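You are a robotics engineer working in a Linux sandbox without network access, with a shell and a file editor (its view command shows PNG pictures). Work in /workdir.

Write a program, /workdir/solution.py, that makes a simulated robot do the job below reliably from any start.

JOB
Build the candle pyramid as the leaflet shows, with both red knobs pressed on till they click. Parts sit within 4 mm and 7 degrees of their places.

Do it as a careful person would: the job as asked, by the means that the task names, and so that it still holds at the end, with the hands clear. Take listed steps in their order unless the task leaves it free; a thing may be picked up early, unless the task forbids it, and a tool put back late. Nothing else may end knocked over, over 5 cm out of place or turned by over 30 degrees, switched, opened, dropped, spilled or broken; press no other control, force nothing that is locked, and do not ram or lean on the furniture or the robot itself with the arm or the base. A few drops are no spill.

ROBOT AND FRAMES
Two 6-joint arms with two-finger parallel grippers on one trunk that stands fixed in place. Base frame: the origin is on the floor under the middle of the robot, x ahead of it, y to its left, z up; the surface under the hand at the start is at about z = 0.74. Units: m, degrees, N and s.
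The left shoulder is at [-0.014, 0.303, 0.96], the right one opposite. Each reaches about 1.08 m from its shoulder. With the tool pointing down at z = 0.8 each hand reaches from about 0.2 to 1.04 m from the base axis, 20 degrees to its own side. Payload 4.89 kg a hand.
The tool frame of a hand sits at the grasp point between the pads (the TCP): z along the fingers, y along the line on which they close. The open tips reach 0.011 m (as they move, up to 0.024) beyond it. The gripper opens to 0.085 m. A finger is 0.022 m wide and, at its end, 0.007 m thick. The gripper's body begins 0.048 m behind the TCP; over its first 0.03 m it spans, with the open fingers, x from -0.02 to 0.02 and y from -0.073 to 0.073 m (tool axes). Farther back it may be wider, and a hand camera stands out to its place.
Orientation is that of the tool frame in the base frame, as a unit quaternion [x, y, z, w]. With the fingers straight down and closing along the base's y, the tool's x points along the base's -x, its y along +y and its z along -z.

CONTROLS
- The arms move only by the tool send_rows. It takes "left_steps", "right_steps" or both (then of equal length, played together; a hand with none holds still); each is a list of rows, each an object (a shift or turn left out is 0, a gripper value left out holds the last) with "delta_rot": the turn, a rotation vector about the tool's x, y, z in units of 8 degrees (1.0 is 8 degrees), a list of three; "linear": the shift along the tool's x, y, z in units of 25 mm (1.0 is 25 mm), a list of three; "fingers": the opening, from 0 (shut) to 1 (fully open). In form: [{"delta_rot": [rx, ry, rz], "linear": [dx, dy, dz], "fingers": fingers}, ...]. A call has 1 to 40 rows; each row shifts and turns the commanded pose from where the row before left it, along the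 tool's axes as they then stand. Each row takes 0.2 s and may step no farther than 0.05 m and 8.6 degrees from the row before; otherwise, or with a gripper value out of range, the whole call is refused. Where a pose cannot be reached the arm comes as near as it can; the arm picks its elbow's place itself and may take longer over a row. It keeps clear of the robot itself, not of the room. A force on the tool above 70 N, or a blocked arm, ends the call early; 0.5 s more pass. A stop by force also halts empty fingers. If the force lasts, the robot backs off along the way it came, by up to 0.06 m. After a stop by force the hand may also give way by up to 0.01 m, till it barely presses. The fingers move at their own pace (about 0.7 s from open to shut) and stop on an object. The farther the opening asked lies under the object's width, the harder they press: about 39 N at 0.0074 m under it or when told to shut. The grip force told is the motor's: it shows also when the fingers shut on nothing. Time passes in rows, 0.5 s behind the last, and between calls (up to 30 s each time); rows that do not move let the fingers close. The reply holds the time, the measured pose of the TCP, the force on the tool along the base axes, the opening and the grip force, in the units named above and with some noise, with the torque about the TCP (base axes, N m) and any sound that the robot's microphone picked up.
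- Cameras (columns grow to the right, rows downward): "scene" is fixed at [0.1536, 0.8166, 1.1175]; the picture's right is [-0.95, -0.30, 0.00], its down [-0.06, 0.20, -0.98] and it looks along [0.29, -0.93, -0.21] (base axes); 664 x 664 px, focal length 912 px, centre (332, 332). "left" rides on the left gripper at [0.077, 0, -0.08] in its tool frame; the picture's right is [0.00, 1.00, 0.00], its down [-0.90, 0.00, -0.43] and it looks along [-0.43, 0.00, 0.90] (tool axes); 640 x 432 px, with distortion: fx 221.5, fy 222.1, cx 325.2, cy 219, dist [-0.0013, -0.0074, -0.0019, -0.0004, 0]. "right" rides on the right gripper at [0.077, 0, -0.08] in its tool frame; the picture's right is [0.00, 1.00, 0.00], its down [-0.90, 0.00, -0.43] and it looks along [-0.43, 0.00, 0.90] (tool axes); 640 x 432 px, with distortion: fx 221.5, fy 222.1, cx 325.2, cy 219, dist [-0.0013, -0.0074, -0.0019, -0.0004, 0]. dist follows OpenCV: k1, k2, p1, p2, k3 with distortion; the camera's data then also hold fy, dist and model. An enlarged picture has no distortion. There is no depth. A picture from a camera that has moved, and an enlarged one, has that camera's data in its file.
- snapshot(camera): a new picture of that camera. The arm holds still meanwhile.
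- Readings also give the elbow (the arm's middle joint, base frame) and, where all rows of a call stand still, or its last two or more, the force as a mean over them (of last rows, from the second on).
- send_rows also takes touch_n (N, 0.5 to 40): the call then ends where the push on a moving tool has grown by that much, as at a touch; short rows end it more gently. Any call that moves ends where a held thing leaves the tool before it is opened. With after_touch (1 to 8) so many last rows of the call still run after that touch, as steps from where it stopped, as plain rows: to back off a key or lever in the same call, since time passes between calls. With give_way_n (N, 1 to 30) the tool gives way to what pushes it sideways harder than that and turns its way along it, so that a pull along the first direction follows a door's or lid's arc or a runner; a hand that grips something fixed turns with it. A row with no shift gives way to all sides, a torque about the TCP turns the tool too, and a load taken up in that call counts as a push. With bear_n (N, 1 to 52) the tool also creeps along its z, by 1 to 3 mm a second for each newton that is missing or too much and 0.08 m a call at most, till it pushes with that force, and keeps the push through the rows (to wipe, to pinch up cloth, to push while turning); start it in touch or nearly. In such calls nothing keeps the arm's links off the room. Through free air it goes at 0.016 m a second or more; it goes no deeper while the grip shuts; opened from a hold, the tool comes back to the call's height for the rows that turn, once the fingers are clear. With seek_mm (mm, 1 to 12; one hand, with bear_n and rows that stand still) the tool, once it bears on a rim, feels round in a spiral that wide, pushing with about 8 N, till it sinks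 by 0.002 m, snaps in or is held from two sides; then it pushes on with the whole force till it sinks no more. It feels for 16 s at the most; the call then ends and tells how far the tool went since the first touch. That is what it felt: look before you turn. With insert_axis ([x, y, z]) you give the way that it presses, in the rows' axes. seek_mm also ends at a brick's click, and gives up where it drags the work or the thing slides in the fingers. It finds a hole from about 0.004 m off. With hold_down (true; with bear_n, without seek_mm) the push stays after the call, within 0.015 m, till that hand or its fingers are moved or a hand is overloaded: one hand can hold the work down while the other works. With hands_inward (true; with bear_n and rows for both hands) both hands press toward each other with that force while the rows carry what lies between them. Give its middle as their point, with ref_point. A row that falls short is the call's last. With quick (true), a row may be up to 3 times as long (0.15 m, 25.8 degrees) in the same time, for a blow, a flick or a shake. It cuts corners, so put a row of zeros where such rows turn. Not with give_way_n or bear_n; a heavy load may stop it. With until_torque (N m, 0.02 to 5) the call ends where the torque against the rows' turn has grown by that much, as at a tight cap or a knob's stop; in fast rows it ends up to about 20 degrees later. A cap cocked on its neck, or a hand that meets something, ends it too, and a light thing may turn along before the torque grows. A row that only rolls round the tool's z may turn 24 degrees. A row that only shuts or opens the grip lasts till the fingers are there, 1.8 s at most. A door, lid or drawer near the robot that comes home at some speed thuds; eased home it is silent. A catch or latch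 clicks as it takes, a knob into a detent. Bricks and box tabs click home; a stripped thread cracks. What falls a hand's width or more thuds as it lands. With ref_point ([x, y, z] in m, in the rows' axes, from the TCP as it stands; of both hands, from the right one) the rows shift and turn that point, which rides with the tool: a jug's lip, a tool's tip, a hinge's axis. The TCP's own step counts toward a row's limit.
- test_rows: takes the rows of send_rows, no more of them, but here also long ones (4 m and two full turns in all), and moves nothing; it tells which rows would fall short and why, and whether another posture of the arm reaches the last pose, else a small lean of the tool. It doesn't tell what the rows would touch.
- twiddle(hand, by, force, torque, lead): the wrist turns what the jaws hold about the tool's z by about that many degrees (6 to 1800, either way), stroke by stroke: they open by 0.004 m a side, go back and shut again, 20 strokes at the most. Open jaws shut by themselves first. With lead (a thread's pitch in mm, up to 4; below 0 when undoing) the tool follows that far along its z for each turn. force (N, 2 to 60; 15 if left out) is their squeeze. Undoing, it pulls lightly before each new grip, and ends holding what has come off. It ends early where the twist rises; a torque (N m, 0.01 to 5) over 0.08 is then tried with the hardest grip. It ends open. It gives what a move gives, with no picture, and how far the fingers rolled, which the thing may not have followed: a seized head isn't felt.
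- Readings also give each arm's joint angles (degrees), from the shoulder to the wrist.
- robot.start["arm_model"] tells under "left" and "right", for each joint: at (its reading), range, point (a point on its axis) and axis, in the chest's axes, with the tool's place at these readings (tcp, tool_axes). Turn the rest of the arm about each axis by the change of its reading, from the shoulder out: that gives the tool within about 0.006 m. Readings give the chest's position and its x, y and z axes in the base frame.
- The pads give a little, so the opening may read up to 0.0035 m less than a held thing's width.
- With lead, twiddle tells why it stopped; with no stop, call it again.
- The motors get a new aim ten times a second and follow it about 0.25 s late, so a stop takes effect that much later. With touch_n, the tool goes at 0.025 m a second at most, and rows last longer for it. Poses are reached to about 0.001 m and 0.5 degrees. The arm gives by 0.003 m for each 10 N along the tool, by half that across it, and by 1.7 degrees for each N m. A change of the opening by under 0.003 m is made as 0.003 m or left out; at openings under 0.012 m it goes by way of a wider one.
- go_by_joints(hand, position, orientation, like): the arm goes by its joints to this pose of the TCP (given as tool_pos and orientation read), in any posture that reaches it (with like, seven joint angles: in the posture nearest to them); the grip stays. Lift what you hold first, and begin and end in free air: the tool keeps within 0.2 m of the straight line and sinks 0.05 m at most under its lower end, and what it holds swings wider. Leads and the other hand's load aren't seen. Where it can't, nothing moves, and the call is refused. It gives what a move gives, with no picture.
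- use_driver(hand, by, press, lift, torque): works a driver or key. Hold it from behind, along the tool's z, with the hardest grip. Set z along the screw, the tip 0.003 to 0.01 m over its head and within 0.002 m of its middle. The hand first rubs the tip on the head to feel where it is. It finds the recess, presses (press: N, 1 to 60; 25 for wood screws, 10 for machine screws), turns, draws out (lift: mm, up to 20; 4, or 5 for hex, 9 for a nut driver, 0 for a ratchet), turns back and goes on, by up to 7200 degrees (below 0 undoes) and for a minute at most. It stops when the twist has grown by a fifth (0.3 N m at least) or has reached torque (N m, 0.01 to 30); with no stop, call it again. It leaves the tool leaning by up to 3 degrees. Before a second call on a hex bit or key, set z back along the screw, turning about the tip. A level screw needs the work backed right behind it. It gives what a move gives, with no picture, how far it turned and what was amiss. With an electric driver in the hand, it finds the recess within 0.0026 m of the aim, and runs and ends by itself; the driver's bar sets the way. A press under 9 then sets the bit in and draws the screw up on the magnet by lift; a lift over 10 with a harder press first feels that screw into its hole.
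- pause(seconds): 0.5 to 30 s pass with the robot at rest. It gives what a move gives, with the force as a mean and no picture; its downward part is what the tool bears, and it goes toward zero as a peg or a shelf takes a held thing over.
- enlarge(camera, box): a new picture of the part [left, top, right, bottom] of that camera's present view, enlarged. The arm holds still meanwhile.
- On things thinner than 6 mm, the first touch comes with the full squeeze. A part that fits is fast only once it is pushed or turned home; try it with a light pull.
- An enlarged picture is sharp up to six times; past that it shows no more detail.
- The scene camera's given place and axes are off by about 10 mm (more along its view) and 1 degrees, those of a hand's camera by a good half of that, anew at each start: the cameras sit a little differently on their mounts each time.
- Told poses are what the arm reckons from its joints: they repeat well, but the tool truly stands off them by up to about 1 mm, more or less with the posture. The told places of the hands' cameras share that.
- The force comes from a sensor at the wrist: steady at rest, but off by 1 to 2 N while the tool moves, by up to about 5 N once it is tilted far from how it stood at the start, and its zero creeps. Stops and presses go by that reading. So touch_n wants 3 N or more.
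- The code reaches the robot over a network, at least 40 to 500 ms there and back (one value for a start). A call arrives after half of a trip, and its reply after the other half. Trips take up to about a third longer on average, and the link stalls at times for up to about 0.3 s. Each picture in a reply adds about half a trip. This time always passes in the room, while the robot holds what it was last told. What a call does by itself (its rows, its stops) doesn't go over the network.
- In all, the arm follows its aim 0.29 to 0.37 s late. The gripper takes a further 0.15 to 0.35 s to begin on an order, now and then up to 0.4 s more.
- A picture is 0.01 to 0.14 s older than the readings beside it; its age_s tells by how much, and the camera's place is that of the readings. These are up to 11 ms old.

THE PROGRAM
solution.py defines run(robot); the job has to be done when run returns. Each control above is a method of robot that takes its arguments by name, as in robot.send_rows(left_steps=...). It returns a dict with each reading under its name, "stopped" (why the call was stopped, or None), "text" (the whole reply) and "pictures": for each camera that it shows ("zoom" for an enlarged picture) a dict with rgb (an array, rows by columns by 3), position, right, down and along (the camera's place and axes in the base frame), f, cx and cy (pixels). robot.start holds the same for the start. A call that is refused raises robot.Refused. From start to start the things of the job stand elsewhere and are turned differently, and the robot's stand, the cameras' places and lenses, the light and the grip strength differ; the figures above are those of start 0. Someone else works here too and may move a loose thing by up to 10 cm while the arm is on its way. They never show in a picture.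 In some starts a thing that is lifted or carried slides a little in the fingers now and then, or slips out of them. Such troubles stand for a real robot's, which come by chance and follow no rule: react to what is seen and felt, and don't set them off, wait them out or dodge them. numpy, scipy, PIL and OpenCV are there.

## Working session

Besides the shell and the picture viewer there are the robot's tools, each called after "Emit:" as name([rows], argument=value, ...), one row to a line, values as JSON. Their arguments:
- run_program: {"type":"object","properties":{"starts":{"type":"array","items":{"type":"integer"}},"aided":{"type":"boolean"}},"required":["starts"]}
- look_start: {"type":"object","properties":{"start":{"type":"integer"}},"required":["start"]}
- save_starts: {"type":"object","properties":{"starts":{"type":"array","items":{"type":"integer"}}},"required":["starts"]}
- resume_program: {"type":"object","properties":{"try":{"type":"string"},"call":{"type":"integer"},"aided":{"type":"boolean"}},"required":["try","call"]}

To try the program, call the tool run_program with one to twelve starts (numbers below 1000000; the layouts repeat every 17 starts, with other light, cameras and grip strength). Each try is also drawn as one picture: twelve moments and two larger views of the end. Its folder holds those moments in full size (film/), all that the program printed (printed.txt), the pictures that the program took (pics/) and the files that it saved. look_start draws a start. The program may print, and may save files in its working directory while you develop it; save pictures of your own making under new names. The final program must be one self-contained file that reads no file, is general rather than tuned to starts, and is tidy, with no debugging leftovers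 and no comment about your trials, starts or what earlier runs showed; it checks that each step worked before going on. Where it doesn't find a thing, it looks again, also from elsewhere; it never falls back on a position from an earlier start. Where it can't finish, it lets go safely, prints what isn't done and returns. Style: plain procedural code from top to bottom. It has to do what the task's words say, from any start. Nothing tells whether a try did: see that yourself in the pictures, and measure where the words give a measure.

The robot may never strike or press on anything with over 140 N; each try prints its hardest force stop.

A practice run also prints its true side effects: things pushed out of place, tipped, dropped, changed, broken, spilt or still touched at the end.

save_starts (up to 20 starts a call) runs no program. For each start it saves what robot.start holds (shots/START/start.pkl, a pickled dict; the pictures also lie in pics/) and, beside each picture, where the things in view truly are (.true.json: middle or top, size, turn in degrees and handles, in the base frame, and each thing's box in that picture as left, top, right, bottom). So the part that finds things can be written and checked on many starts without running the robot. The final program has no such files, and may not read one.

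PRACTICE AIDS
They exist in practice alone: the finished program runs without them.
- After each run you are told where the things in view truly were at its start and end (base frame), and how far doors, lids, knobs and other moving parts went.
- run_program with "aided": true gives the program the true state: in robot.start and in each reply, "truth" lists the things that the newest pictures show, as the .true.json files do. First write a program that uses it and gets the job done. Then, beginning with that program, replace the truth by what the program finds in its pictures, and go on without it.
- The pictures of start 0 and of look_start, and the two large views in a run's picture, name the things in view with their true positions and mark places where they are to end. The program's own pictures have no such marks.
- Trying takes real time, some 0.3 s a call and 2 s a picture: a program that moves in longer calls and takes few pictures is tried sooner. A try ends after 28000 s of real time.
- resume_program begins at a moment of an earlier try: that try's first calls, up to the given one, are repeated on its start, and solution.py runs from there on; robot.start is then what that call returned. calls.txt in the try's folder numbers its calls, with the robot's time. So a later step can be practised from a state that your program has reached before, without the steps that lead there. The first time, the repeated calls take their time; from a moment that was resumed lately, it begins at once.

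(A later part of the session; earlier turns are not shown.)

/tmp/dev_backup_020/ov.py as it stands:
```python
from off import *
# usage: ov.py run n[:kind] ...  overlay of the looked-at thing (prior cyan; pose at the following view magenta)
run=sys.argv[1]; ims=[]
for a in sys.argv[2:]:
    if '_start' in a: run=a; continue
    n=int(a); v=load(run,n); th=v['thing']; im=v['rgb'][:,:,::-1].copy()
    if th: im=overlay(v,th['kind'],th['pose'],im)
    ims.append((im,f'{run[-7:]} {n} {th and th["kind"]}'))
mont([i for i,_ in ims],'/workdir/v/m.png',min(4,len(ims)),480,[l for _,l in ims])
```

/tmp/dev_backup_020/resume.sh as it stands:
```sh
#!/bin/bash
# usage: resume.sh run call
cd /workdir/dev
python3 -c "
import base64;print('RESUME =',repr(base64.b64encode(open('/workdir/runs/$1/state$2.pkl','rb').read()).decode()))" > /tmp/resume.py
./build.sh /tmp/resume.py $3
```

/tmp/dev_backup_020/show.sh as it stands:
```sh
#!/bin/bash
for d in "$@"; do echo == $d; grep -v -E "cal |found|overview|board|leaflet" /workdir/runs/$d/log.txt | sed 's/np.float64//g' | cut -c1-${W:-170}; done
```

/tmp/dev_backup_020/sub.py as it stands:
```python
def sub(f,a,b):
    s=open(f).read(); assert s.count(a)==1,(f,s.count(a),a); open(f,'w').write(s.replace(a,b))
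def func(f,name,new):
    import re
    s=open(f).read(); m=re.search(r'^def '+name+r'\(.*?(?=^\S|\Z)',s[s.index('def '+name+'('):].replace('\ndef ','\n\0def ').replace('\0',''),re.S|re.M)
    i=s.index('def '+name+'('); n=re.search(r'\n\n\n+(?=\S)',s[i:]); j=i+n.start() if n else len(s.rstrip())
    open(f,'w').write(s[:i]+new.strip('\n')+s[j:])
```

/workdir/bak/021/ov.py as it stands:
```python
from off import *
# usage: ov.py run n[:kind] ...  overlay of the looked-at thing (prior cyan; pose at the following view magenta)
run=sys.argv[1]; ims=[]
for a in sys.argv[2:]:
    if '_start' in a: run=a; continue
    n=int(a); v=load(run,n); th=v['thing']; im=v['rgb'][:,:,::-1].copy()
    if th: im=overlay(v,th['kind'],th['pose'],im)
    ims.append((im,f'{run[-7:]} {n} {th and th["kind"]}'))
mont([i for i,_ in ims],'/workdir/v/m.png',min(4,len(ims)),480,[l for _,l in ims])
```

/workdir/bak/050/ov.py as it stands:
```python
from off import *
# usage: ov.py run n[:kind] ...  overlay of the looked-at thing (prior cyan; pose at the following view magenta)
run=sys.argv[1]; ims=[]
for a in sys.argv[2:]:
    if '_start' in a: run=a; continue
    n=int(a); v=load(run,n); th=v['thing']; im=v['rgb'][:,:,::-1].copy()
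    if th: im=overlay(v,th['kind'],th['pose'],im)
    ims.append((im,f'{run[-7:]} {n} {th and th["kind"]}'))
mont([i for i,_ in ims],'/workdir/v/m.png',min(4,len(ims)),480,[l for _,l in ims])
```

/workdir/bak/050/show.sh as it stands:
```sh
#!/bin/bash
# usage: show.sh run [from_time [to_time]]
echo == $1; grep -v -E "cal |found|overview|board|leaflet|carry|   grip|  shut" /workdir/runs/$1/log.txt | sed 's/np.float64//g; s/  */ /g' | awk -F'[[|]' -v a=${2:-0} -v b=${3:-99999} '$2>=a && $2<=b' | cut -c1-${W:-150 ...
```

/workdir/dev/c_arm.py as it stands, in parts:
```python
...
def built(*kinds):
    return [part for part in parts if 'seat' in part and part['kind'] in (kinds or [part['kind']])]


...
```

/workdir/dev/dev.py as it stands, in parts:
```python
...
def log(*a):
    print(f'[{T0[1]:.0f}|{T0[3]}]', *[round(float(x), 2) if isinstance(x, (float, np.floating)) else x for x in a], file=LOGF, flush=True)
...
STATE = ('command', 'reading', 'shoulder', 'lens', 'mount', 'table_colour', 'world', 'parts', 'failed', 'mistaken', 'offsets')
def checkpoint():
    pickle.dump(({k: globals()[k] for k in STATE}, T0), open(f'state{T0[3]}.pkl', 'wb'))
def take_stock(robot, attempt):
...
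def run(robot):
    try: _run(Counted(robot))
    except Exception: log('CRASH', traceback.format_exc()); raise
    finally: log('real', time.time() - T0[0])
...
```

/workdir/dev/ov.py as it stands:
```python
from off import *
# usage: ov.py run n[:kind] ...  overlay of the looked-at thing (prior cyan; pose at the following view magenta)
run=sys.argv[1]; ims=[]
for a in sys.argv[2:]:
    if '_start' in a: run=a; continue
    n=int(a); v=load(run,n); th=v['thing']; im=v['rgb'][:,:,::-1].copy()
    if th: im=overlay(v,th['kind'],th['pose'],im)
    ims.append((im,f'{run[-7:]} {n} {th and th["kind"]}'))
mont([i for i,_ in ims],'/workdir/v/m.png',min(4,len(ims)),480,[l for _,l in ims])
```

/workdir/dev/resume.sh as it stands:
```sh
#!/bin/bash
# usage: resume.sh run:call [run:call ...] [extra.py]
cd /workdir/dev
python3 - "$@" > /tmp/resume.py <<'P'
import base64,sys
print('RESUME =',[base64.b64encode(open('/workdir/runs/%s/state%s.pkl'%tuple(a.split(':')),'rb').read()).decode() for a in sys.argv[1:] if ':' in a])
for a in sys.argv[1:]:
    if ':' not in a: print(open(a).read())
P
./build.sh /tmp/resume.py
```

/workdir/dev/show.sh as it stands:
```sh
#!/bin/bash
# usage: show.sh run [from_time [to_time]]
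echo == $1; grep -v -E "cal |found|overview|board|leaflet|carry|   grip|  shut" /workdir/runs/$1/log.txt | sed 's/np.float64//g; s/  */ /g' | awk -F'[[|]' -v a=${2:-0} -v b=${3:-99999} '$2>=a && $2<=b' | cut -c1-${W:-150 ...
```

```bash
cd /workdir/dev; W=170 ./show.sh 058_start307 | grep -v -E "twist|  grip|  base|  top|review" | head -70
```

```text
== 058_start307
[239|175] snowman (0, 33, 12) left ('slant', 0, 'wide', 25, 'firm', (10.0), 'cost', (0.31)) 
[246|181] inspect snowman [47, 48] share 0.57 moved [ 0.99 1.04 -0.19] at [0.44 0.12 0.75] tilt 0.51
[246|181] snowman (0, 33, 12) left ('slant', 0, 'wide', 25, 'firm', (10.0), 'cost', (0.33)) 
[266|196] holes 0.73 0
[266|196] inspect turntable [49, 50] share 0.83 moved [ 0.2 -0.16 0.24] at [0.64 0.07 0.75] tilt 0.26
[292|215] dip [-0.51 -0.16 -0.55] 9.2:0.3: 8.1:0.0: 8.1:-0.2: 6.9:0.2: 6.8:0.0: 5.5:0.2: 5.4:0.2: 4.5:0.1: 3.4:0.0: 2.0:0.5: 0.8:0.6: -0.6:0.6:
[300|223] inspect snowman [52, 53] share 0.51 moved [-0.14 0.43 0.62] at [0.67 0.09 0.76] tilt 0.57
[304|229] near 0.31 [(0.35, 32), (0.26, 155), (0.22, 149), (0.21, 147), (0.18, 166)]
[304|229] again snowman [54, 55] share 0.57 moved [-0.32 0.41 0.38] tilt 0.52
[304|229] seated snowman True 0.39 0.38 0.52 False
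[304|229] tree (0, -33, 12) left ('slant', 105, 'wide', 26, 'firm', (4.0), 'cost', (2.34)) relay
[340|236] inspect tree [56, 57] share 0.18 moved [-5.73 -2.01 5.77] at [0.64 0.22 0.76] tilt 103.94
[344|242] near 0.72 [(0.8, 99), (0.78, 99), (0.77, 99), (0.49, 100), (0.45, 55)]
[344|242] again tree [58, 59] share 0.8 moved [-39.28 -41.14 -0.41] tilt 99.36
[344|242] tree (0, -33, 12) left ('slant', 90, 'wide', 55, 'firm', (4.6), 'cost', (3.42)) relay
[398|257] lower [ 0.35 -0.35 -0.31] [0.2 0.4 0.2] True []
[400|259] tree (0, -33, 12) left ('slant', 60, 'wide', 26, 'firm', (5.3), 'cost', (2.89)) 
[407|265] inspect tree [61, 62] share 0.66 moved [-4.61 6.41 0.15] at [0.53 0.02 0.76] tilt 99.99
[407|265] tree (0, -33, 12) left ('slant', 60, 'wide', 26, 'firm', (5.2), 'cost', (2.78)) 
[425|279] holes 0.65 -2
[425|279] inspect turntable [63, 64] share 0.7 moved [-0.39 0.23 -0.18] at [0.64 0.07 0.75] tilt 0.33
[449|297] dip [-0.33 0.26 0.51] 9.2:-0.3: 8.0:-1.0: 7.8:-1.2: 7.1:-0.6: 6.6:-0.9: 5.7:-0.8: 5.2:-1.1: 4.9:-1.0: 3.6:-0.8: 3.2:-0.6: 1.8:-0.5: 1.1:-1.1: 0.5:2.7:
[457|306] inspect tree [66, 67] share 0.71 moved [-0.54 -0.08 0.45] at [0.61 0.05 0.76] tilt 0.26
[457|306] seated tree True 0.66 0.45 0.26 False
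[463|312] inspect snowman [68, 69] share 0.6 moved [ 0.23 -0.12 0.12] at [0.66 0.09 0.76] tilt 0.17
[463|312] seated snowman True 0.18 0.12 0.17 False
[463|312] candle (51, 51, -11) left ('slant', 0, 'wide', 14, 'firm', (11.0), 'cost', (0.0)) 
[470|319] inspect candle [70, 71] share 0.75 moved [-0.12 0.39 -0.56] at [0.48 0.16 0.75] tilt 0.16
[470|319] candle (51, 51, -11) left ('slant', 0, 'wide', 14, 'firm', (11.0), 'cost', (0.01)) 
[487|333] base [72, 73] share 0.85 moved [-0.01 -0.09 0.08] 0.01 0.03
[526|364] inspect candle [75, 76] share 0.89 moved [ 0.4 -0.28 -1.04] at [0.71 0.06 0.75] tilt 0.35
[526|364] seated candle True 0.47 -1.04 0.35 False
[526|364] candle (-51, 51, -11) left ('slant', 0, 'wide', 14, 'firm', (11.0), 'cost', (0.02)) 
[535|371] inspect candle [77, 78] share 0.56 moved [ 0.45 0.71 -0.07] at [0.43 0.21 0.74] tilt 0.3
[535|371] candle (-51, 51, -11) left ('slant', 0, 'wide', 14, 'firm', (11.0), 'cost', (0.01)) 
[555|386] base [79, 80] share 0.71 moved [ 0.18 -0.12 -0.15] -0.11 0.03
[595|418] inspect candle [82, 83] share 0.76 moved [-0.38 0.27 0.13] at [0.65 0.14 0.75] tilt 0.19
[595|418] seated candle True 0.52 0.13 0.19 False
[595|418] candle (-51, -51, -11) left ('slant', 0, 'wide', 14, 'firm', (11.0), 'cost', (0.11)) 
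[603|425] inspect candle [84, 85] share 0.81 moved [ 0.9 0.81 -0.68] at [0.47 0.25 0.75] tilt 0.27
[603|425] candle (-51, -51, -11) left ('slant', 0, 'wide', 14, 'firm', (11.0), 'cost', (0.03)) 
[622|439] base [86, 87] share 0.83 moved [-0.13 0.22 0.29] 0.09 0.04
[659|469] inspect candle [89, 90] share 0.81 moved [ 0.14 -0.05 -0.84] at [0.57 0.08 0.75] tilt 0.95
[659|469] seated candle True 0.49 -0.84 0.95 False
[659|469] candle (51, -51, -11) left ('slant', 0, 'wide', 14, 'firm', (11.0), 'cost', (0.01)) 
[666|476] inspect candle [91, 92] share 0.82 moved [ 0.94 0.39 -0.41] at [0.52 0.2 0.75] tilt 0.15
[666|476] candle (51, -51, -11) left ('slant', 0, 'wide', 14, 'firm', (11.0), 'cost', (0.01)) 
[683|490] base [93, 94] share 0.72 moved [-0.51 -0.22 0.21] 0.05 0.03
[726|524] inspect candle [96, 97] share 0.85 moved [ 0.32 0.18 -1.13] at [ 0.63 -0. 0.75] tilt 0.33
[726|524] seated candle True 0.22 -1.13 0.33 False
[726|524] pillar (70, 0, -10) left ('slant', 0, 'wide', 18, 'firm', (11.0), 'cost', (0.01)) 
[734|531] inspect pillar [98, 99] share 0.76 moved [-0.1 -1.13 0.28] at [0.49 0.31 0.75] tilt 0.02
[734|531] pillar (70, 0, -10) left ('slant', 0, 'wide', 18, 'firm', (11.0), 'cost', (0.01)) 
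[757|547] base [100, 101] share 0.84 moved [ 0.21 -0.06 -0.3 ] -0.02 0.04
[792|576] inspect pillar [103, 104] share 0.81 moved [-0.21 0.34 0.08] at [0.68 0.01 0.75] tilt 0.05
[792|576] seated pillar True 0.42 0.08 0.05 False
[792|576] pillar (-70, 0, -10) left ('slant', 0, 'wide', 18, 'firm', (11.0), 'cost', (0.02)) 
[799|583] inspect pillar [105, 106] share 0.86 moved [ 0.38 -0.41 0.08] at [0.58 0.22 0.75] tilt 0.15
[799|583] pillar (-70, 0, -10) left ('slant', 0, 'wide', 18, 'firm', (11.0), 'cost', (0.0)) 
[816|597] base [107, 108] share 0.85 moved [0.11 0.17 0.11] -0.08 0.04
[854|627] inspect pillar [110, 111] share 0.76 moved [-0.09 -0.35 0.19] at [0.6 0.12 0.75] tilt 0.04
[854|627] seated pillar True 0.39 0.19 0.04 False
[863|636] spindle (0, 0, 19) left ('slant', 0, 'wide', 8, 'firm', (11.0), 'cost', (0.01)) 
[873|643] inspect spindle [115, 116] share 0.97 moved [ 0.23 -0.65 -0.17] at [0.53 0.26 0.75] tilt 0.11
[873|643] spindle (0, 0, 19) left ('slant', 0, 'wide', 8, 'firm', (11.0), 'cost', (0.0)) 
[893|657] inspect turntable [117, 118] share 0.8 moved [-0.33 -0.11 0.31] at [0.64 0.07 0.75] tilt 0.2
[903|663] lower [0.02 0.05 0.17] [-0.2 0.2 0.5] True []
[911|671] inspect spindle [120, 121] share 0.93 moved [-0.21 -0.36 0.66] at [0.64 0.07 0.77] tilt 0.14
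[911|671] seated spindle True 0.29 0.66 0.14 False
```

```bash
cd /workdir/dev && tail -1 ../runs/058_start307/log.txt; W=170 ./show.sh 058_start307 960 | grep -v -E "twist|  grip|  base|  top|review" | head -50
```

```text
[1284|955] real 1308.62
== 058_start307
[961|716] lower [ 0.3 0.38 -0.34] [-0.4 -0.5 4.9] False []
[972|726] inspect beam [131, 132] share 0.93 moved [-0.16 0.19 -0.12] at [0.64 0.07 0.86] tilt 0.06
[972|726] seated beam True 0.45 0.2 0.21 False
[972|726] knob (70, 0, 112) right ('slant', 0, 'wide', 24, 'firm', (8.0), 'cost', (0.17)) 
[980|733] inspect knob [133, 134] share 0.95 moved [-0.3 1.03 -1.13] at [ 0.82 -0.31 0.76] tilt 0.27
[980|733] knob (70, 0, 112) right ('slant', 0, 'wide', 24, 'firm', (8.0), 'cost', (0.23)) 
[998|749] top pillar [135, 136] share 0.66 moved [0.23 0.06 0.24] tilt 0.18
[1008|757] lower [0.38 0.61 1.24] [ 0. -0.8 0.7] True []
[1014|765] inspect knob [138, 139] share 0.54 moved [ 0.42 -0.31 -0.15] at [0.68 0.01 0.87] tilt 0.12
[1018|771] near 0.03 []
[1018|771] again knob [140, 141] share 0.81 moved [0.06 0.47 0.5 ] tilt 1.82
[1018|771] seated knob True 0.47 1.03 1.82 False
[1026|776] tips [ 0.36 0.08 -7.27] []
[1034|781] pressed 16.2 10.7 [-0.2 -0.2] ['heard: snap']
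[1045|792] inspect knob [142, 143] share 0.66 moved [-0.33 -0.18 -0.6 ] at [0.68 0.01 0.87] tilt 1.15
[1045|792] seated knob True 0.34 0.43 1.15 True
[1045|792] knob (-70, 0, 112) right ('slant', 0, 'wide', 24, 'firm', (8.0), 'cost', (0.18)) 
[1051|798] inspect knob [144, 145] share 0.03 moved [-0.22 -2.3 0.05] at [ 0.82 -0.23 0.76] tilt 0.05
[1055|804] near 0.0 []
[1055|804] again knob [146, 147] share 0.03 moved [-0.22 -2.3 0.05] tilt 0.05
[1055|804] TROUBLE the knob is not where it was
[1088|829] find base 0.46 0.56 [0.64 0.07 0.76] -52.96
[1100|838] ranked [0.73, 0.6, 0.49]
[1100|838] knob (-70, 0, 112) right ('slant', 0, 'wide', 24, 'firm', (8.0), 'cost', (0.51)) 
[1138|846] inspect knob [158, 159] share 0.9 moved [ 2.13 -1.27 -0.64] at [ 0.86 -0.14 0.76] tilt 0.17
[1138|846] knob (-70, 0, 112) right ('slant', 0, 'wide', 24, 'firm', (8.0), 'cost', (0.26)) 
[1158|862] top pillar [160, 161] share 0.71 moved [-0.24 0.16 0.41] tilt 0.09
[1165|868] lower [0.73 0.42 0.96] [-0.3 -0.5 0.9] True []
[1171|876] inspect knob [163, 164] share 0.89 moved [ 0.21 -0.01 0.69] at [0.6 0.12 0.87] tilt 0.76
[1171|876] seated knob True 0.68 1.42 0.76 False
[1181|883] tips [ 0.29 -0.74 -7.55] []
[1191|889] pressed 20.3 10.4 [-0.6 -0.6] ['heard: snap']
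[1202|900] inspect knob [165, 166] share 0.82 moved [ 0.03 -0.04 -1.03] at [0.6 0.12 0.87] tilt 0.61
[1202|900] seated knob True 0.71 0.4 0.61 True
[1220|911] wheel (0, 0, 137) right ('slant', 15, 'wide', 18, 'firm', (10.2), 'cost', (0.56)) 
[1237|919] inspect wheel [170, 171] share 0.83 moved [ 0.52 -0.45 0.04] at [ 0.97 -0.19 0.76] tilt 0.06
[1237|919] wheel (0, 0, 137) right ('slant', 15, 'wide', 18, 'firm', (10.2), 'cost', (0.23)) 
[1257|934] top spindle [172, 173] share 0.94 moved [-0.11 -0.09 0.08] tilt 0.07
[1264|940] lower [-0.22 0.18 -0.87] [-0.9 -0.7 4.2] False []
[1275|951] inspect wheel [175, 176] share 0.84 moved [-0.57 0.11 -0.69] at [0.64 0.07 0.9 ] tilt 0.05
[1275|951] seated wheel True 0.89 0.34 0.21 False
[1284|955] real 1308.62
```

```bash
cd /workdir/dev && cat > /tmp/e.py <<'E'
from sub import *
sub('dev.py',"""def checkpoint():
""","""STOP = 99
class Done(Exception): pass
def checkpoint():
    if len(built()) >= STOP: raise Done
""")
sub('dev.py',"""    except Exception: log('CRASH'""","""    except Done: log('STOPPED')
    except Exception: log('CRASH'""")
E
PYTHONPATH=. python3 /tmp/e.py; echo "STOP = 3" > /tmp/x.py; ./resume.sh 055_start309:339 056_start309:315 /tmp/x.py
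```

```text
2030 ../solution.py
```

Emit:
resume_program(try="055_start309", call=339)

```text
start 309: the program ran to its end; ended at 719 s after 134 calls; force stops 0; side effects: none; picture: runs/059_start309/film.png
truly, at the start (base frame, m): pyramid base middle [0.751, 0.036, 0.751], turned 139.0 degrees; thin candle middle [0.503, 0.161, 0.778], turned -46.0 degrees; thin candle middle [0.551, 0.111, 0.778], turned -46.0 degrees; thin candle middle [0.543, 0.2, 0.778], turned -46.0 degrees; thin candle middle [0.591, 0.15, 0.778], turned -46.0 degrees; turned pillar middle [0.566, 0.258, 0.814], turned -46.0 degrees; turned pillar middle [0.65, 0.172, 0.814], turned -46.0 degrees; wooden tree middle [0.361, 0.117, 0.751], turned -65.0 degrees; wooden snowman middle [0.511, 0.071, 0.777], turned -46.0 degrees; thin spindle middle [0.608, 0.215, 0.817], turned -46.0 degrees; white turntable middle [0.804, -0.187, 0.767], turned -41.0 degrees; green beam middle [0.789, -0.289, 0.764], turned 134.0 degrees; vane wheel middle [0.95, -0.198, 0.778], turned -41.0 degrees; round knob middle [0.86, -0.282, 0.768], turned 139.0 degrees; round knob middle [0.905, -0.322, 0.768], turned 139.0 degrees; green t-shirt middle [0.685, 0.345, 0.775], its own corners (two of the hem, then the upper outer ends) [[0.631, 0.261, 0.742], [0.705, 0.315, 0.741], [0.786, 0.346, 0.741], [0.592, 0.39, 0.741]], the middle of its top edge [0.726, 0.442, 0.748], 22% lying open
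truly, at the end (base frame, m): pyramid base middle [0.751, 0.036, 0.751], turned 139.0 degrees; thin candle middle [0.503, 0.161, 0.778], turned -46.0 degrees; thin candle middle [0.551, 0.111, 0.778], turned -46.0 degrees; thin candle middle [0.543, 0.2, 0.778], turned -46.0 degrees; thin candle middle [0.591, 0.15, 0.778], turned -46.0 degrees; turned pillar middle [0.566, 0.258, 0.814], turned -46.0 degrees; turned pillar middle [0.65, 0.172, 0.814], turned -46.0 degrees; wooden tree middle [0.729, 0.01, 0.791], turned -154.0 degrees; wooden snowman middle [0.773, 0.059, 0.791], turned -50.0 degrees; thin spindle middle [0.608, 0.215, 0.817], turned -46.0 degrees; white turntable middle [0.751, 0.035, 0.771], turned -42.0 degrees; green beam middle [0.789, -0.289, 0.764], turned 134.0 degrees; vane wheel middle [0.95, -0.198, 0.778], turned -41.0 degrees; round knob middle [0.86, -0.282, 0.768], turned 139.0 degrees; round knob middle [0.905, -0.322, 0.768], turned 139.0 degrees; small peg board middle [0.547, 0.156, 0.749], turned -46.0 degrees
```

Emit:
resume_program(try="056_start309", call=315)

```text
start 309: the simulator could not run this start; take another
```

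```bash
cd /workdir/dev; ls ../runs | tail -4; W=170 ./show.sh 059_start309 | head -60
```

```text
057_start309
058_start307
059_start309
060_start309
== 059_start309
[516|339] snowman (0, 33, 12) left ('slant', 0, 'wide', 25, 'firm', (10.0), 'cost', (0.31)) 
[525|346] inspect snowman [52, 53] share 0.67 moved [ 0.24 -0.05 -0.35] at [0.51 0.07 0.75] tilt 0.22
[525|346] snowman (0, 33, 12) left ('slant', 0, 'wide', 25, 'firm', (10.0), 'cost', (0.33)) 
[547|362] holes 0.72 -2
[547|362] inspect turntable [54, 55] share 0.87 moved [-0.05 -0.08 0.18] at [0.75 0.04 0.75] tilt 0.12
[574|381] dip [0.14 0.4 0.36] 8.5:0.3: 8.4:0.0: 8.0:0.2: 7.0:-0.7: 6.7:-0.2: 5.7:0.1: 5.4:-0.3: 5.1:0.0: 4.4:0.1: 3.1:-0.1: 1.7:0.4: 0.4:0.3:
[583|389] inspect snowman [57, 58] share 0.66 moved [-0.17 0.2 0.14] at [0.77 0.06 0.76] tilt 0.14
[583|389] seated snowman True 0.21 0.14 0.14 False
[583|389] tree (0, -33, 12) left ('slant', 83, 'wide', 26, 'firm', (5.5), 'cost', (1.14)) relay
[591|396] inspect tree [59, 60] share 0.15 moved [-0.29 -1.13 1.81] at [0.83 0. 0.75] tilt 87.07
[596|402] near 0.82 [(0.76, 100), (0.29, 90), (0.29, 14), (0.23, 49), (0.23, 13)]
[596|402] again tree [61, 62] share 0.76 moved [41.43 2.08 4.47] tilt 99.67
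[596|402] tree (0, -33, 12) left ('slant', 90, 'wide', 55, 'firm', (3.4), 'cost', (4.92)) relay
[645|415] lower [ 0.03 0.36 -1.01] [-1.1 0.9 4.9] False []
[651|419] tree (0, -33, 12) left ('slant', 38, 'wide', 26, 'firm', (5.4), 'cost', (2.84)) 
[658|425] inspect tree [64, 65] share 0.86 moved [-7.31 -0.88 -0.2 ] at [0.59 0.04 0.76] tilt 99.45
[658|425] tree (0, -33, 12) left ('slant', 38, 'wide', 26, 'firm', (5.3), 'cost', (2.62)) 
[678|439] holes 0.68 -2
[678|439] inspect turntable [66, 67] share 0.87 moved [-0.12 0.18 -0.16] at [0.75 0.04 0.75] tilt 0.02
[705|458] dip [-0.66 -0.05 0.49] 9.2:-0.1: 7.9:-0.4: 7.2:0.1: 6.5:-0.1: 5.5:0.2: 5.1:0.2: 4.3:0.0: 3.6:-0.7: 2.0:0.3: 1.6:0.4: 0.5:0.6: 0.5:2.2:
[714|467] inspect tree [69, 70] share 0.67 moved [-1.03 -0.17 0.42] at [0.73 0.01 0.76] tilt 0.18
[714|467] seated tree True 0.97 0.42 0.18 False
[718|473] inspect snowman [71, 72] share 0.71 moved [ 0.16 -1.17 0.49] at [0.77 0.06 0.76] tilt 0.15
[718|473] seated snowman True 1.13 0.49 0.15 False
[718|473] STOPPED
[718|473] real 480.31
```

```bash
cd /workdir/dev && ls -la ../runs/060_start309 | head; cat ../runs/060_start309/log.txt 2>/dev/null | cut -c1-170 | tail -20; cat ../runs/060_start309/printed.txt 2>/dev/null | tail; uptime; df -h /workdir | tail -1
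```

```text
total 31484
drwxr-xr-x   4 agent agent   4096 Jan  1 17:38 .
drwxr-xr-x 103 agent agent   4096 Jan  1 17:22 ..
drwxr-xr-x   2 agent agent  20480 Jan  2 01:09 .link
-rw-r--r--   1 agent agent  11389 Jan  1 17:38 log.txt
drwxr-xr-x   2 agent agent   4096 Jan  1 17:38 pics
-rw-r--r--   1 agent agent    130 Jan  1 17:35 printed.txt
-rw-r--r--   1 agent agent 986119 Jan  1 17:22 solution.py
-rw-r--r--   1 agent agent 326302 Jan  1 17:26 state315.pkl
-rw-r--r--   1 agent agent 323398 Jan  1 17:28 state370.pkl
[948|590]    grip 130 0.96 0.96
[948|590]   grip 130 share 0.96 shift [ 0.09 -0.2  -0.2 ] foot [-0.21 -0.33 -0.04] turn [-0.44  0.03 -0.  ]
[955|595]   lower [ 0.04 -0.14 -1.17] [1.1 0.3 4.3] False []
[961|599] tree (0, -33, 12) left ('slant', 105, 'wide', 26, 'firm', np.float64(6.6), 'cost', np.float64(0.68)) relay
[967|606]   inspect tree [131, 132] share 0.76 moved [-0.15 -1.01  0.26] at [ 0.61 -0.07  0.76] tilt 99.57
[967|606] tree (0, -33, 12) left ('slant', 105, 'wide', 26, 'firm', np.float64(6.7), 'cost', np.float64(0.65)) relay
[976|611]   shut 25.6 [-0.3 -0.8  1.3] [-0.14  0.19 -0.11]
[979|615]    grip 133 0.89 0.88
[979|615]   grip 133 share 0.89 shift [0.22 0.57 0.11] foot [ 0.09  0.68 -0.46] turn [ 0.26 -0.7   0.  ]
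[987|620]   lower [ 0.36 -0.56 -0.66] [-1.2 -0.2  4.5] False []
[992|624] tree (0, -33, 12) left ('slant', 60, 'wide', 26, 'firm', np.float64(5.3), 'cost', np.float64(3.4)) 
[999|631]   inspect tree [134, 135] share 0.78 moved [0.36 0.53 0.09] at [ 0.61 -0.06  0.76] tilt 99.52
[999|631] tree (0, -33, 12) left ('slant', 60, 'wide', 26, 'firm', np.float64(5.4), 'cost', np.float64(3.28)) 
[1007|636]   shut 26.0 [ 1.8 -0.3  1.2] [-0.04  0.08  0.79]
[1009|637]    carry [[0.65, -0.06, 0.8], [0.65, -0.06, 0.82], [0.73, -0.0, 0.82], [0.73, -0.0, 0.82]]
[1017|645]    holes 0.65 -4
[1017|645]   inspect turntable [136, 137] share 0.83 moved [ 0.15  0.27 -0.2 ] at [0.75 0.04 0.75] tilt 0.13
[1020|648]    grip 138 0.41 0.52
[1020|648]    grip 138 0.52 0.53
[1020|648]   grip 138 share 0.52 shift [ 1.35 -0.24  0.22] foot [1.69 1.05 0.93] turn [-0.65 -2.47  0.  ]
Setback: the snowman is not where it was.
Setback: the tree is not where it was.
Setback: the fingers did not get round the tree.
 01:53:57 up 1 day,  1:19,  0 users,  load average: 0.00, 0.00, 0.17
/dev/vda        252G  5.8G   76G   8% /
```

```bash
cd /workdir/dev && W=190 ./show.sh 060_start309 | head -90
```

```text
== 060_start309
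[433|315] snowman (0, 33, 12) left ('slant', 0, 'wide', 25, 'firm', (10.0), 'cost', (0.29)) 
[442|322] inspect snowman [69, 70] share 0.08 moved [-5.46 -5.28 -0.13] at [0.72 0.01 0.76] tilt 1.96
[446|328] near 0.3 [(0.28, 90), (0.24, 61), (0.23, 91), (0.16, 148), (0.13, 122)]
[446|328] again snowman [71, 72] share 0.19 moved [15.13 -3.7 0.52] tilt 1.61
[446|328] TROUBLE the snowman is not where it was
[489|355] find base 0.82 0.84 [0.75 0.04 0.76] -41.06
[501|364] review [80, 81, 82] 0.97 [ 0.09 -0.05 -0.08]
[501|364] holes 0.73 2
[501|364] review turntable 0.88 [ 0.44 0.02 22.39]
[509|370] holes 0.75 4
[509|370] inspect turntable [83, 84] share 0.87 moved [ 0.1 0.17 -0.01] at [0.75 0.04 0.75] tilt 0.28
[509|370] seated turntable True 0.53 -0.73 22.33 False
[509|370] ranked [0.78, 0.67, 0.48]
[509|370] ranked [0.49, 0.31, 0.34]
[509|370] near 0.59 [(0.4, 1), (0.39, 103), (0.38, 95), (0.38, 39), (0.37, 114)]
[509|370] ranked [0.31, 0.32, 0.31]
[509|370] near 0.49 [(0.63, 0), (0.56, 19), (0.53, 22), (0.38, 98), (0.37, 91)]
[509|370] snowman (0, 33, 12) left ('slant', 0, 'wide', 25, 'firm', (10.0), 'cost', (0.27)) 
[544|376] inspect snowman [85, 86] share 0.68 moved [ 1.39 -0.02 -2.81] at [0.74 0. 0.76] tilt 0.04
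[544|376] snowman (0, 33, 12) left ('slant', 0, 'wide', 25, 'firm', (10.0), 'cost', (0.25)) 
[563|391] holes 0.74 -2
[563|391] inspect turntable [87, 88] share 0.85 moved [-0.44 -0.33 0.48] at [0.75 0.04 0.75] tilt 0.18
[591|411] dip [ 0.42 0.11 -0.1 ] 8.9:0.1: 8.8:-0.1: 7.5:0.1: 7.5:0.1: 6.5:0.4: 6.4:-0.2: 5.5:0.2: 5.3:0.3: 4.2:0.0: 3.0:-0.1: 1.8:0.2: 0.6:0.1: -0.1:1.1:
[599|419] inspect snowman [90, 91] share 0.67 moved [ 0.2 -0.52 0.39] at [0.76 0.07 0.76] tilt 0.14
[599|419] seated snowman True 0.61 0.39 0.14 False
[599|419] tree (0, -33, 12) left ('slant', 23, 'wide', 26, 'firm', (7.7), 'cost', (4.43)) 
[638|426] inspect tree [92, 93] share 0.11 moved [-4.93 5.09 -0.01] at [0.72 0.31 0.75] tilt 0.58
[644|432] near 0.57 [(0.23, 53), (0.21, 99), (0.19, 82), (0.19, 26), (0.18, 102)]
[644|432] again tree [94, 95] share 0.14 moved [-4.32 3.82 0.02] tilt 0.48
[644|432] TROUBLE the tree is not where it was
[685|458] find base 0.85 0.87 [0.75 0.04 0.76] -41.0
[696|467] review [103, 104, 105] 0.98 [-0.11 0. -0.02]
[696|467] review snowman 0.88 [0.61 0.4 0.19]
[696|467] holes 0.75 0
[696|467] review turntable 0.93 [ 0.43 -0.04 22.05]
[705|473] holes 0.72 -4
[705|473] inspect turntable [106, 107] share 0.9 moved [ 0.5 -0.28 -0.45] at [0.75 0.04 0.75] tilt 0.32
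[705|473] seated turntable True 0.23 -0.7 22.08 False
[705|473] tree (0, -33, 12) left ('slant', 90, 'wide', 55, 'firm', (4.5), 'cost', (3.05)) relay
[740|479] inspect tree [108, 109] share 0.78 moved [ 8.2 -5.47 -0.26] at [0.8 0.23 0.76] tilt 99.79
[740|479] tree (0, -33, 12) left ('slant', 90, 'wide', 55, 'firm', (3.2), 'cost', (4.91)) relay
[798|495] lower [-0.09 0.11 -1.5 ] [-1.8 0. 5.1] False []
[803|499] tree (0, -33, 12) left ('slant', 98, 'wide', 26, 'firm', (6.6), 'cost', (0.89)) relay
[811|505] inspect tree [111, 112] share 0.78 moved [-0.02 -0.86 0.41] at [ 0.61 -0.07 0.75] tilt 99.53
[811|505] tree (0, -33, 12) left ('slant', 98, 'wide', 26, 'firm', (6.6), 'cost', (0.66)) relay
[827|517] lower [ 0.05 -0.78 -0.76] [ 0. -0.5 1.6] True []
[830|519] tree (0, -33, 12) right ('slant', 60, 'wide', 26, 'firm', (5.2), 'cost', (3.16)) 
[845|527] inspect tree [114, 115] share 0.59 moved [ 1.23 -0.73 0.73] at [ 0.62 -0.07 0.76] tilt 100.18
[845|527] tree (0, -33, 12) right ('slant', 60, 'wide', 26, 'firm', (5.6), 'cost', (2.49)) 
[850|530] TROUBLE the fingers did not get round the tree
[891|558] find base 0.92 0.87 [0.75 0.04 0.76] -41.08
[903|567] review [123, 124, 125] 0.97 [ 0.12 -0.02 -0.04]
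[903|567] review snowman 0.86 [0.03 1.01 0.23]
[903|567] holes 0.75 0
[903|567] review turntable 0.93 [ 0.36 -0.14 22.15]
[911|573] holes 0.73 -4
[911|573] inspect turntable [126, 127] share 0.83 moved [-0.41 0.23 0.41] at [0.75 0.04 0.75] tilt 0.19
[911|573] seated turntable True 0.6 -0.29 22.19 False
[911|573] tree (0, -33, 12) left ('slant', 60, 'wide', 26, 'firm', (5.7), 'cost', (3.29)) 
[932|579] inspect tree [128, 129] share 0.86 moved [-1.66 -1.19 -0.78] at [ 0.61 -0.07 0.76] tilt 99.31
[932|579] tree (0, -33, 12) left ('slant', 97, 'wide', 26, 'firm', (7.0), 'cost', (0.76)) relay
[955|595] lower [ 0.04 -0.14 -1.17] [1.1 0.3 4.3] False []
[961|599] tree (0, -33, 12) left ('slant', 105, 'wide', 26, 'firm', (6.6), 'cost', (0.68)) relay
[967|606] inspect tree [131, 132] share 0.76 moved [-0.15 -1.01 0.26] at [ 0.61 -0.07 0.76] tilt 99.57
[967|606] tree (0, -33, 12) left ('slant', 105, 'wide', 26, 'firm', (6.7), 'cost', (0.65)) relay
[987|620] lower [ 0.36 -0.56 -0.66] [-1.2 -0.2 4.5] False []
[992|624] tree (0, -33, 12) left ('slant', 60, 'wide', 26, 'firm', (5.3), 'cost', (3.4)) 
[999|631] inspect tree [134, 135] share 0.78 moved [0.36 0.53 0.09] at [ 0.61 -0.06 0.76] tilt 99.52
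[999|631] tree (0, -33, 12) left ('slant', 60, 'wide', 26, 'firm', (5.4), 'cost', (3.28)) 
[1017|645] holes 0.65 -4
[1017|645] inspect turntable [136, 137] share 0.83 moved [ 0.15 0.27 -0.2 ] at [0.75 0.04 0.75] tilt 0.13
```

```bash
cd /workdir/dev && grep -E "^\[(84|85)" ../runs/060_start309/log.txt | cut -c1-220; python3 ov.py 060_start309 114 115 92 94
```

```text
[845|527]   inspect tree [114, 115] share 0.59 moved [ 1.23 -0.73  0.73] at [ 0.62 -0.07  0.76] tilt 100.18
[845|527] tree (0, -33, 12) right ('slant', 60, 'wide', 26, 'firm', np.float64(5.6), 'cost', np.float64(2.49)) 
[850|530] TROUBLE the fingers did not get round the tree
```

View /workdir/v/m.png

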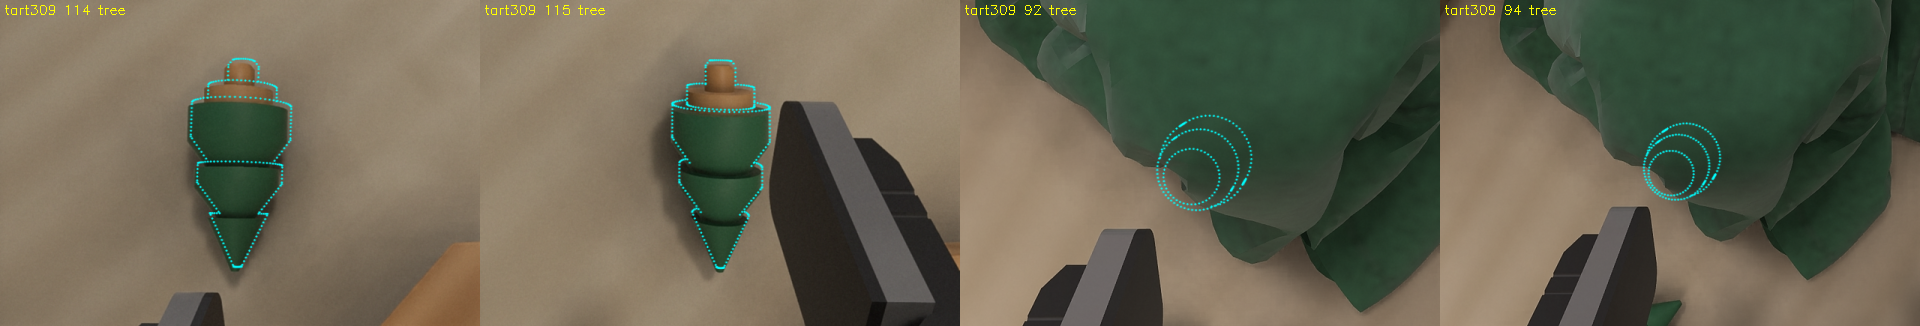

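```bash
cd /workdir/runs && for f in */log.txt; do grep -H -B3 "   lost" $f | grep -E "lost|shut|carry" | sed 's/np.float64//g; s/  */ /g; s#/log.txt##' | cut -c1-210; done | tail -50
```

```text
015_start0:[554|434] lost stopped in row 6 (right hand): the held thing left the tool; the commanded pose is now the measured one 0.0
021_start5-[192|141] shut 25.9 [ 1.6 -3.7 3.2] [ 0.08 -0.37 -0.15]
021_start5-[194|143] carry [[0.34, 0.25, 0.8], [0.34, 0.25, 0.82], [0.62, 0.29, 0.82], [0.64, 0.22, 0.82], [0.64, 0.22, 0.82]]
021_start5:[204|149] lost stopped in row 4 (left hand): the held thing left the tool; the commanded pose is now the measured one 0.0 [0.64 0.17 0.88] ['heard: thud']
027_start4-[667|398] shut 17.9 [ 1.1 0.4 -0.5] [-0.79 -0.12 0.2 ]
027_start4-[669|399] carry [[0.55, -0.08, 0.91], [0.55, -0.08, 0.91], [0.69, -0.4, 0.91], [0.53, -0.43, 0.91], [0.53, -0.43, 0.89]]
027_start4:[673|401] lost stopped in row 8 (right hand): the held thing left the tool; the commanded pose is now the measured one 0.0 [ 0.68 -0.34 0.81] []
036_start215:[609|357] lost stopped in row 4 (right hand): the held thing left the tool; the commanded pose is now the measured one 0.0 [ 0.68 -0.11 1.03] ['heard: thud, thud']
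050_start307-[800|549] shut 26.1 [-2. -0.9 0.3] [-0.49 0.03 -0.43]
050_start307:[805|552] lost stopped in row 16 (left hand): the held thing left the tool; the commanded pose is now the measured one 0.0 [0.71 0.09 0.79] []
050_start308-[1098|677] shut 23.6 [0. 0.3 0.9] [-0.15 -0.37 -0.24]
050_start308:[1102|680] lost stopped in row 7 (right hand): the held thing left the tool; the commanded pose is now the measured one 0.0 [ 0.82 -0.08 0.87] []
050_start311-[176|92] shut 20.5 [ 0. -0.8 1.5] [-0.18 -0.06 -0.13]
050_start311:[190|103] lost stopped in row 5 (left hand): the held thing left the tool; the commanded pose is now the measured one 0.0 [0.63 0.21 0.78] []
053_start307:[532|355] lost stopped in row 3 (right hand): the held thing left the tool; the commanded pose is now the measured one 0.0 [0.66 0.09 0.77] []
054_start307-[176|127] carry [[0.67, 0.09, 0.84], [0.67, 0.09, 0.84], [0.75, 0.05, 0.84], [0.68, 0.03, 0.84], [0.68, 0.03, 0.84]]
054_start307-[181|133] carry [[0.61, 0.06, 0.88], [0.61, 0.06, 0.88], [0.67, 0.09, 0.88], [0.67, 0.09, 0.84]]
054_start307:[183|135] lost stopped in row 7 (left hand): the held thing left the tool; the commanded pose is now the measured one 0.0 [0.67 0.09 0.79] []
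```

```bash
cd /workdir/dev && sed -n 1,175p b_shapes.py | grep -v '^$' | sed -n 30,150p
```

```text
    normals, bearing, far = along[:, ::-1] * [1, -1], np.arctan2(eye[1], eye[0]), np.hypot(eye[0], eye[1])
    spacing = max(1.0, (profile[-1, 1] - profile[0, 1]) / 70)
    curves = []
    for i, (nr, nz) in enumerate(normals):
        (r, z), end = profile[i], profile[i + 1]
        grazing = (nr * r - nz * (eye[2] - z)) / max(nr * far, 1e-9)
        n = int(np.linalg.norm(end - profile[i]) / spacing)
        if abs(grazing) < 1 and n:
            line = profile[i] + (end - profile[i]) * (np.arange(n)[:, None] + 0.5) / n
            for a in bearing + np.arccos(grazing) * np.array([1, -1]):
                plane = np.array([[np.cos(a), np.sin(a), 0], Z])
                curves.append(np.hstack([line @ plane, np.tile(along[i] @ plane, (n, 1))]))
        if i:
            ring = circle(0, 0, z, r, int(np.clip(6 * r / spacing, 32, 64)))
            below, above = ((ring[:, :2] @ eye[:2] / r - r) * m[0] + (eye[2] - z) * m[1] > 0 for m in normals[i - 1:i + 1])
            bulges = normals[i - 1] @ along[i] < 0
            curves.append(ring[(below != above) & bulges | (below | above) & (z in creases)])
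    return unhidden(np.vstack(curves), profile, eye)
def unhidden(curves, profile, eye):
    """Those points of the curves that the turned shape does not hide from the eye."""
    profile = np.array(profile, float)
    ray = curves[:, None, :3] + unit(eye - curves[:, :3])[:, None] * np.geomspace(0.7, 120, 40)[:, None]
    radius = np.interp(ray[..., 2], profile[:, 1] + 1e-4 * np.arange(len(profile)), profile[:, 0], left=0, right=0)
    return curves[~(np.hypot(ray[..., 0], ray[..., 1]) < radius - 0.1).any(1)]
def facing(curves, eye):
    """Tells where the outer side of an anticlockwise level curve faces the eye."""
    return (np.cross(curves[:, 3:], Z) * (eye - curves[:, :3])).sum(1) > 0
CUPS = [(51, 51), (-51, 51), (-51, -51), (51, -51)]
POSTS = [(70, 0), (-70, 0)]
NICHES = [(0, 33), (0, -33)]
PEG = [(3, 0), (4, 1.3), (4, 7)]
PROFILE = {
    'tree': PEG + [(9, 7), (9, 12), (13, 12), (13, 21), (8, 28), (11, 28), (11, 33), (5, 41), (7.5, 41), (1, 55)],
    'snowman': PEG + [(9, 7), (10, 10), (12.5, 14), (12.5, 22), (10.5, 26.3), (7.5, 29), (8.5, 30.5), (7.3, 32),
                      (8.5, 34.5), (9, 37.7), (8.1, 40.8), (6.2, 43.6), (9, 43.6), (9, 45.5), (6, 45.5), (6, 53)],
    'candle': [(5.8, 0), (7, 2.2), (7, 57), (2, 63), (0.65, 63), (0.65, 69)],
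    'pillar': [(3.7, 0), (4.85, 1.8), (4.85, 10), (9, 10), (9, 21), (7.5, 25.6), (9, 31.5), (7.5, 37.5), (9, 43), (9, 75),
               (7.5, 80), (9, 85), (9, 110), (4, 110), (4, 130), (2.7, 132)],
    'spindle': [(3, 0), (4, 1.5), (4, 138.5), (3, 140)],
    'turntable': [(8.6, 0), (10, 2), (10, 11), (50.5, 11), (50.5, 19), (11, 19), (11, 38), (10, 39)],
    'knob': [(8, 0), (11.3, 4.6), (12, 12.6), (9, 18.8), (3, 21)],
    'wheel': [(14, 0), (14, 20), (9, 22), (9, 38.7), (7.7, 40)]}
CREASES = {'tree': (12,), 'snowman': (29, 32), 'knob': (0, 18.8)}
VANE = [(15, -3.4, 11.1), (78.2, -13.2, 4.9), (82.1, -0.3, 13.1), (78.3, 13.2, 19.9), (15, 3.4, 13.1)]
PLATE = {'small board': (85, 115), 'large board': (135, 140)}
LEAFLET = np.array([(0, 210, 2), (0, -210, 2), (155, -210, 282), (155, 210, 282)])
def outline(kind, eye):
    """Points (mm) and tangents of the edges that a thing shows to an eye at this place in its frame."""
    if kind == 'base':
        rings = [(x, y, 1.4, 14.9, 7.6) for x, y in CUPS] + [(0, 0, 2.2, 21.9, 10.7)]
        outer, inner = (np.vstack([circle(*ring[:3], ring[k]) for ring in rings]) for k in (3, 4))
        return np.vstack([outer[~facing(outer, eye)], inner[facing(inner, eye)], lines(regular(8, 99.55, 0, 22.5), 14),
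                          *[circle(x, y, 0, 5.15) for x, y in POSTS]])
    if kind in PLATE:
        return lines(rectangle(*PLATE[kind], 0), 40)
    if kind == 'leaflet':
        return lines(LEAFLET, 40)
    if kind == 'beam':
        top, low = lines(rectangle(85, 12, 12), 24), lines(rectangle(85, 12, 0), 24)
        return np.vstack([top[~facing(top, eye)], low[facing(low, eye)], *[circle(x, 0, 12, 4.8) for x in (-70, 0, 70)]])
    if kind == 'turntable':
        hub = PROFILE[kind][5:]
        top, low = (lines(regular(16, 51, z, 11.25), 5) for z in (19, 11))
        disc = np.vstack([top[~facing(top, eye)], low[facing(low, eye)], *[circle(x, y, 19, 4.4) for x, y in NICHES]])
        return np.vstack([turned_outline(hub, eye, (19,)), circle(0, 0, 39, 4.5), unhidden(disc, hub, eye)])
    curves = turned_outline(PROFILE[kind], eye, CREASES.get(kind, ()))
    if kind == 'knob' and eye[2] < -0.2 * np.linalg.norm(eye):
        return np.vstack([curves, circle(0, 0, 0, 4.3, 48)])
    if kind == 'wheel':
        vanes = np.vstack([lines(np.array(VANE) @ turn(Z, 36 * k).T, 4, closed=False) for k in range(10)])
        return np.vstack([curves[curves[:, 2] > 15], unhidden(vanes, PROFILE[kind], eye)])
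    return curves
def make_skin(kind):
    """Points (m) all over a thing's surface."""
    if kind == 'base':
        points = grid((-92, 92), (-92, 92), (1, 1), step=2.5)
        rim = [lines(regular(8, 99.55, z, 22.5), 32)[:, :3] for z in (0, -4, -8, -12, -16)]
        return np.vstack([points[abs(points[:, :2]).sum(1) < 130], *rim]) * MM
    if kind in PLATE:
        points = box_skin(*PLATE[kind], -18, 0, 2.5)
        return points[points[:, 2] > -18] * MM
    if kind == 'leaflet':
        return (LEAFLET[1] + grid((0, 1), (0, 1), step=0.015) @ (LEAFLET[[0, 2]] - LEAFLET[1])) * MM
    if kind == 'beam':
        return box_skin(85, 12, 0, 12) * MM
    points = turned_skin(PROFILE[kind])
    if kind == 'wheel':
        vane = np.vstack([np.linspace(VANE[0], VANE[1], 20) * (1 - t) + np.linspace(VANE[4], VANE[3], 20) * t
                          for t in np.linspace(0, 1, 7)] + [VANE])
        points = np.vstack([points] + [vane @ turn(Z, 36 * k).T for k in range(10)])
    return points * MM
SKIN = {kind: make_skin(kind) for kind in [*PROFILE, *PLATE, 'beam', 'base', 'leaflet']}
CAMERA = frame([0.077, 0, -0.0796], np.column_stack([Y, unit([-0.9028, 0, -0.43]), unit([-0.43, 0, 0.9028])]))
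BULK = MM * np.array([(0, 0, 0, 30), (0, 45, -50, 20), (0, -45, -50, 20), (0, 0, -100, 45), (0, 0, -170, 42),
                      (82, 0, -102, 25), (-44, 0, -105, 25)])
def finger_reach(width):
    """How far the finger tips stand beyond the TCP at this opening."""
    return np.interp(width, [0.008, 0.026, 0.038, 0.060, 0.085], [0.024, 0.0232, 0.022, 0.018, 0.011])
@functools.lru_cache(maxsize=64)
def hand_balls(width):
    """The gripper as balls (x, y, z, radius) in the tool frame."""
    half, tip = width / 2 / MM, finger_reach(width) / MM
    finger = [(x, half + y, tip - 0.5, 0.5) for x in (-10.5, 0, 10.5) for y in (0.5, 6.5)]
    finger += [(x, half + 3.5, tip - z, 3.5) for x in (-7.5, -2.5, 2.5, 7.5) for z in (3.5, 8, 13, 20, 27, 34)]
    finger += [(x, half + 9.5, tip - z, 4) for x in (-4, 4) for z in (10.5, 17, 24, 31, 38)]
    for x, t in itertools.product((-10, 10), np.linspace(0, 1, 5)):
        finger += [(x, half + 8 + t * (6 - half), tip - 45 - t * (tip + 36), 8),
                   (x, half + 23 + t * (37 - 0.8 * half), tip - 53 - t * (35 + 0.3 * half), 9)]
    finger += [(x, y, -z, 15) for x in (-4, 4) for y, z in ((9, 63), (28, 82), (12, 88))]
    finger += [(x, y, -53.5, 6) for x in (-15, 15) for y in (0, 8, 16)]
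    body = [(0, 0, -z, 40) for z in (128, 150, 175, 200)] + [(*(24 * toward(a))[:2], -116, 15) for a in range(0, 360, 45)]
    body += [(82, 0, -102, 21), (52, 0, -116, 12), (-44, 0, -96, 21), (-44, 0, -114, 21)]
    return np.vstack([finger, np.multiply(finger, [1, -1, 1, 1]), body]) * MM
```

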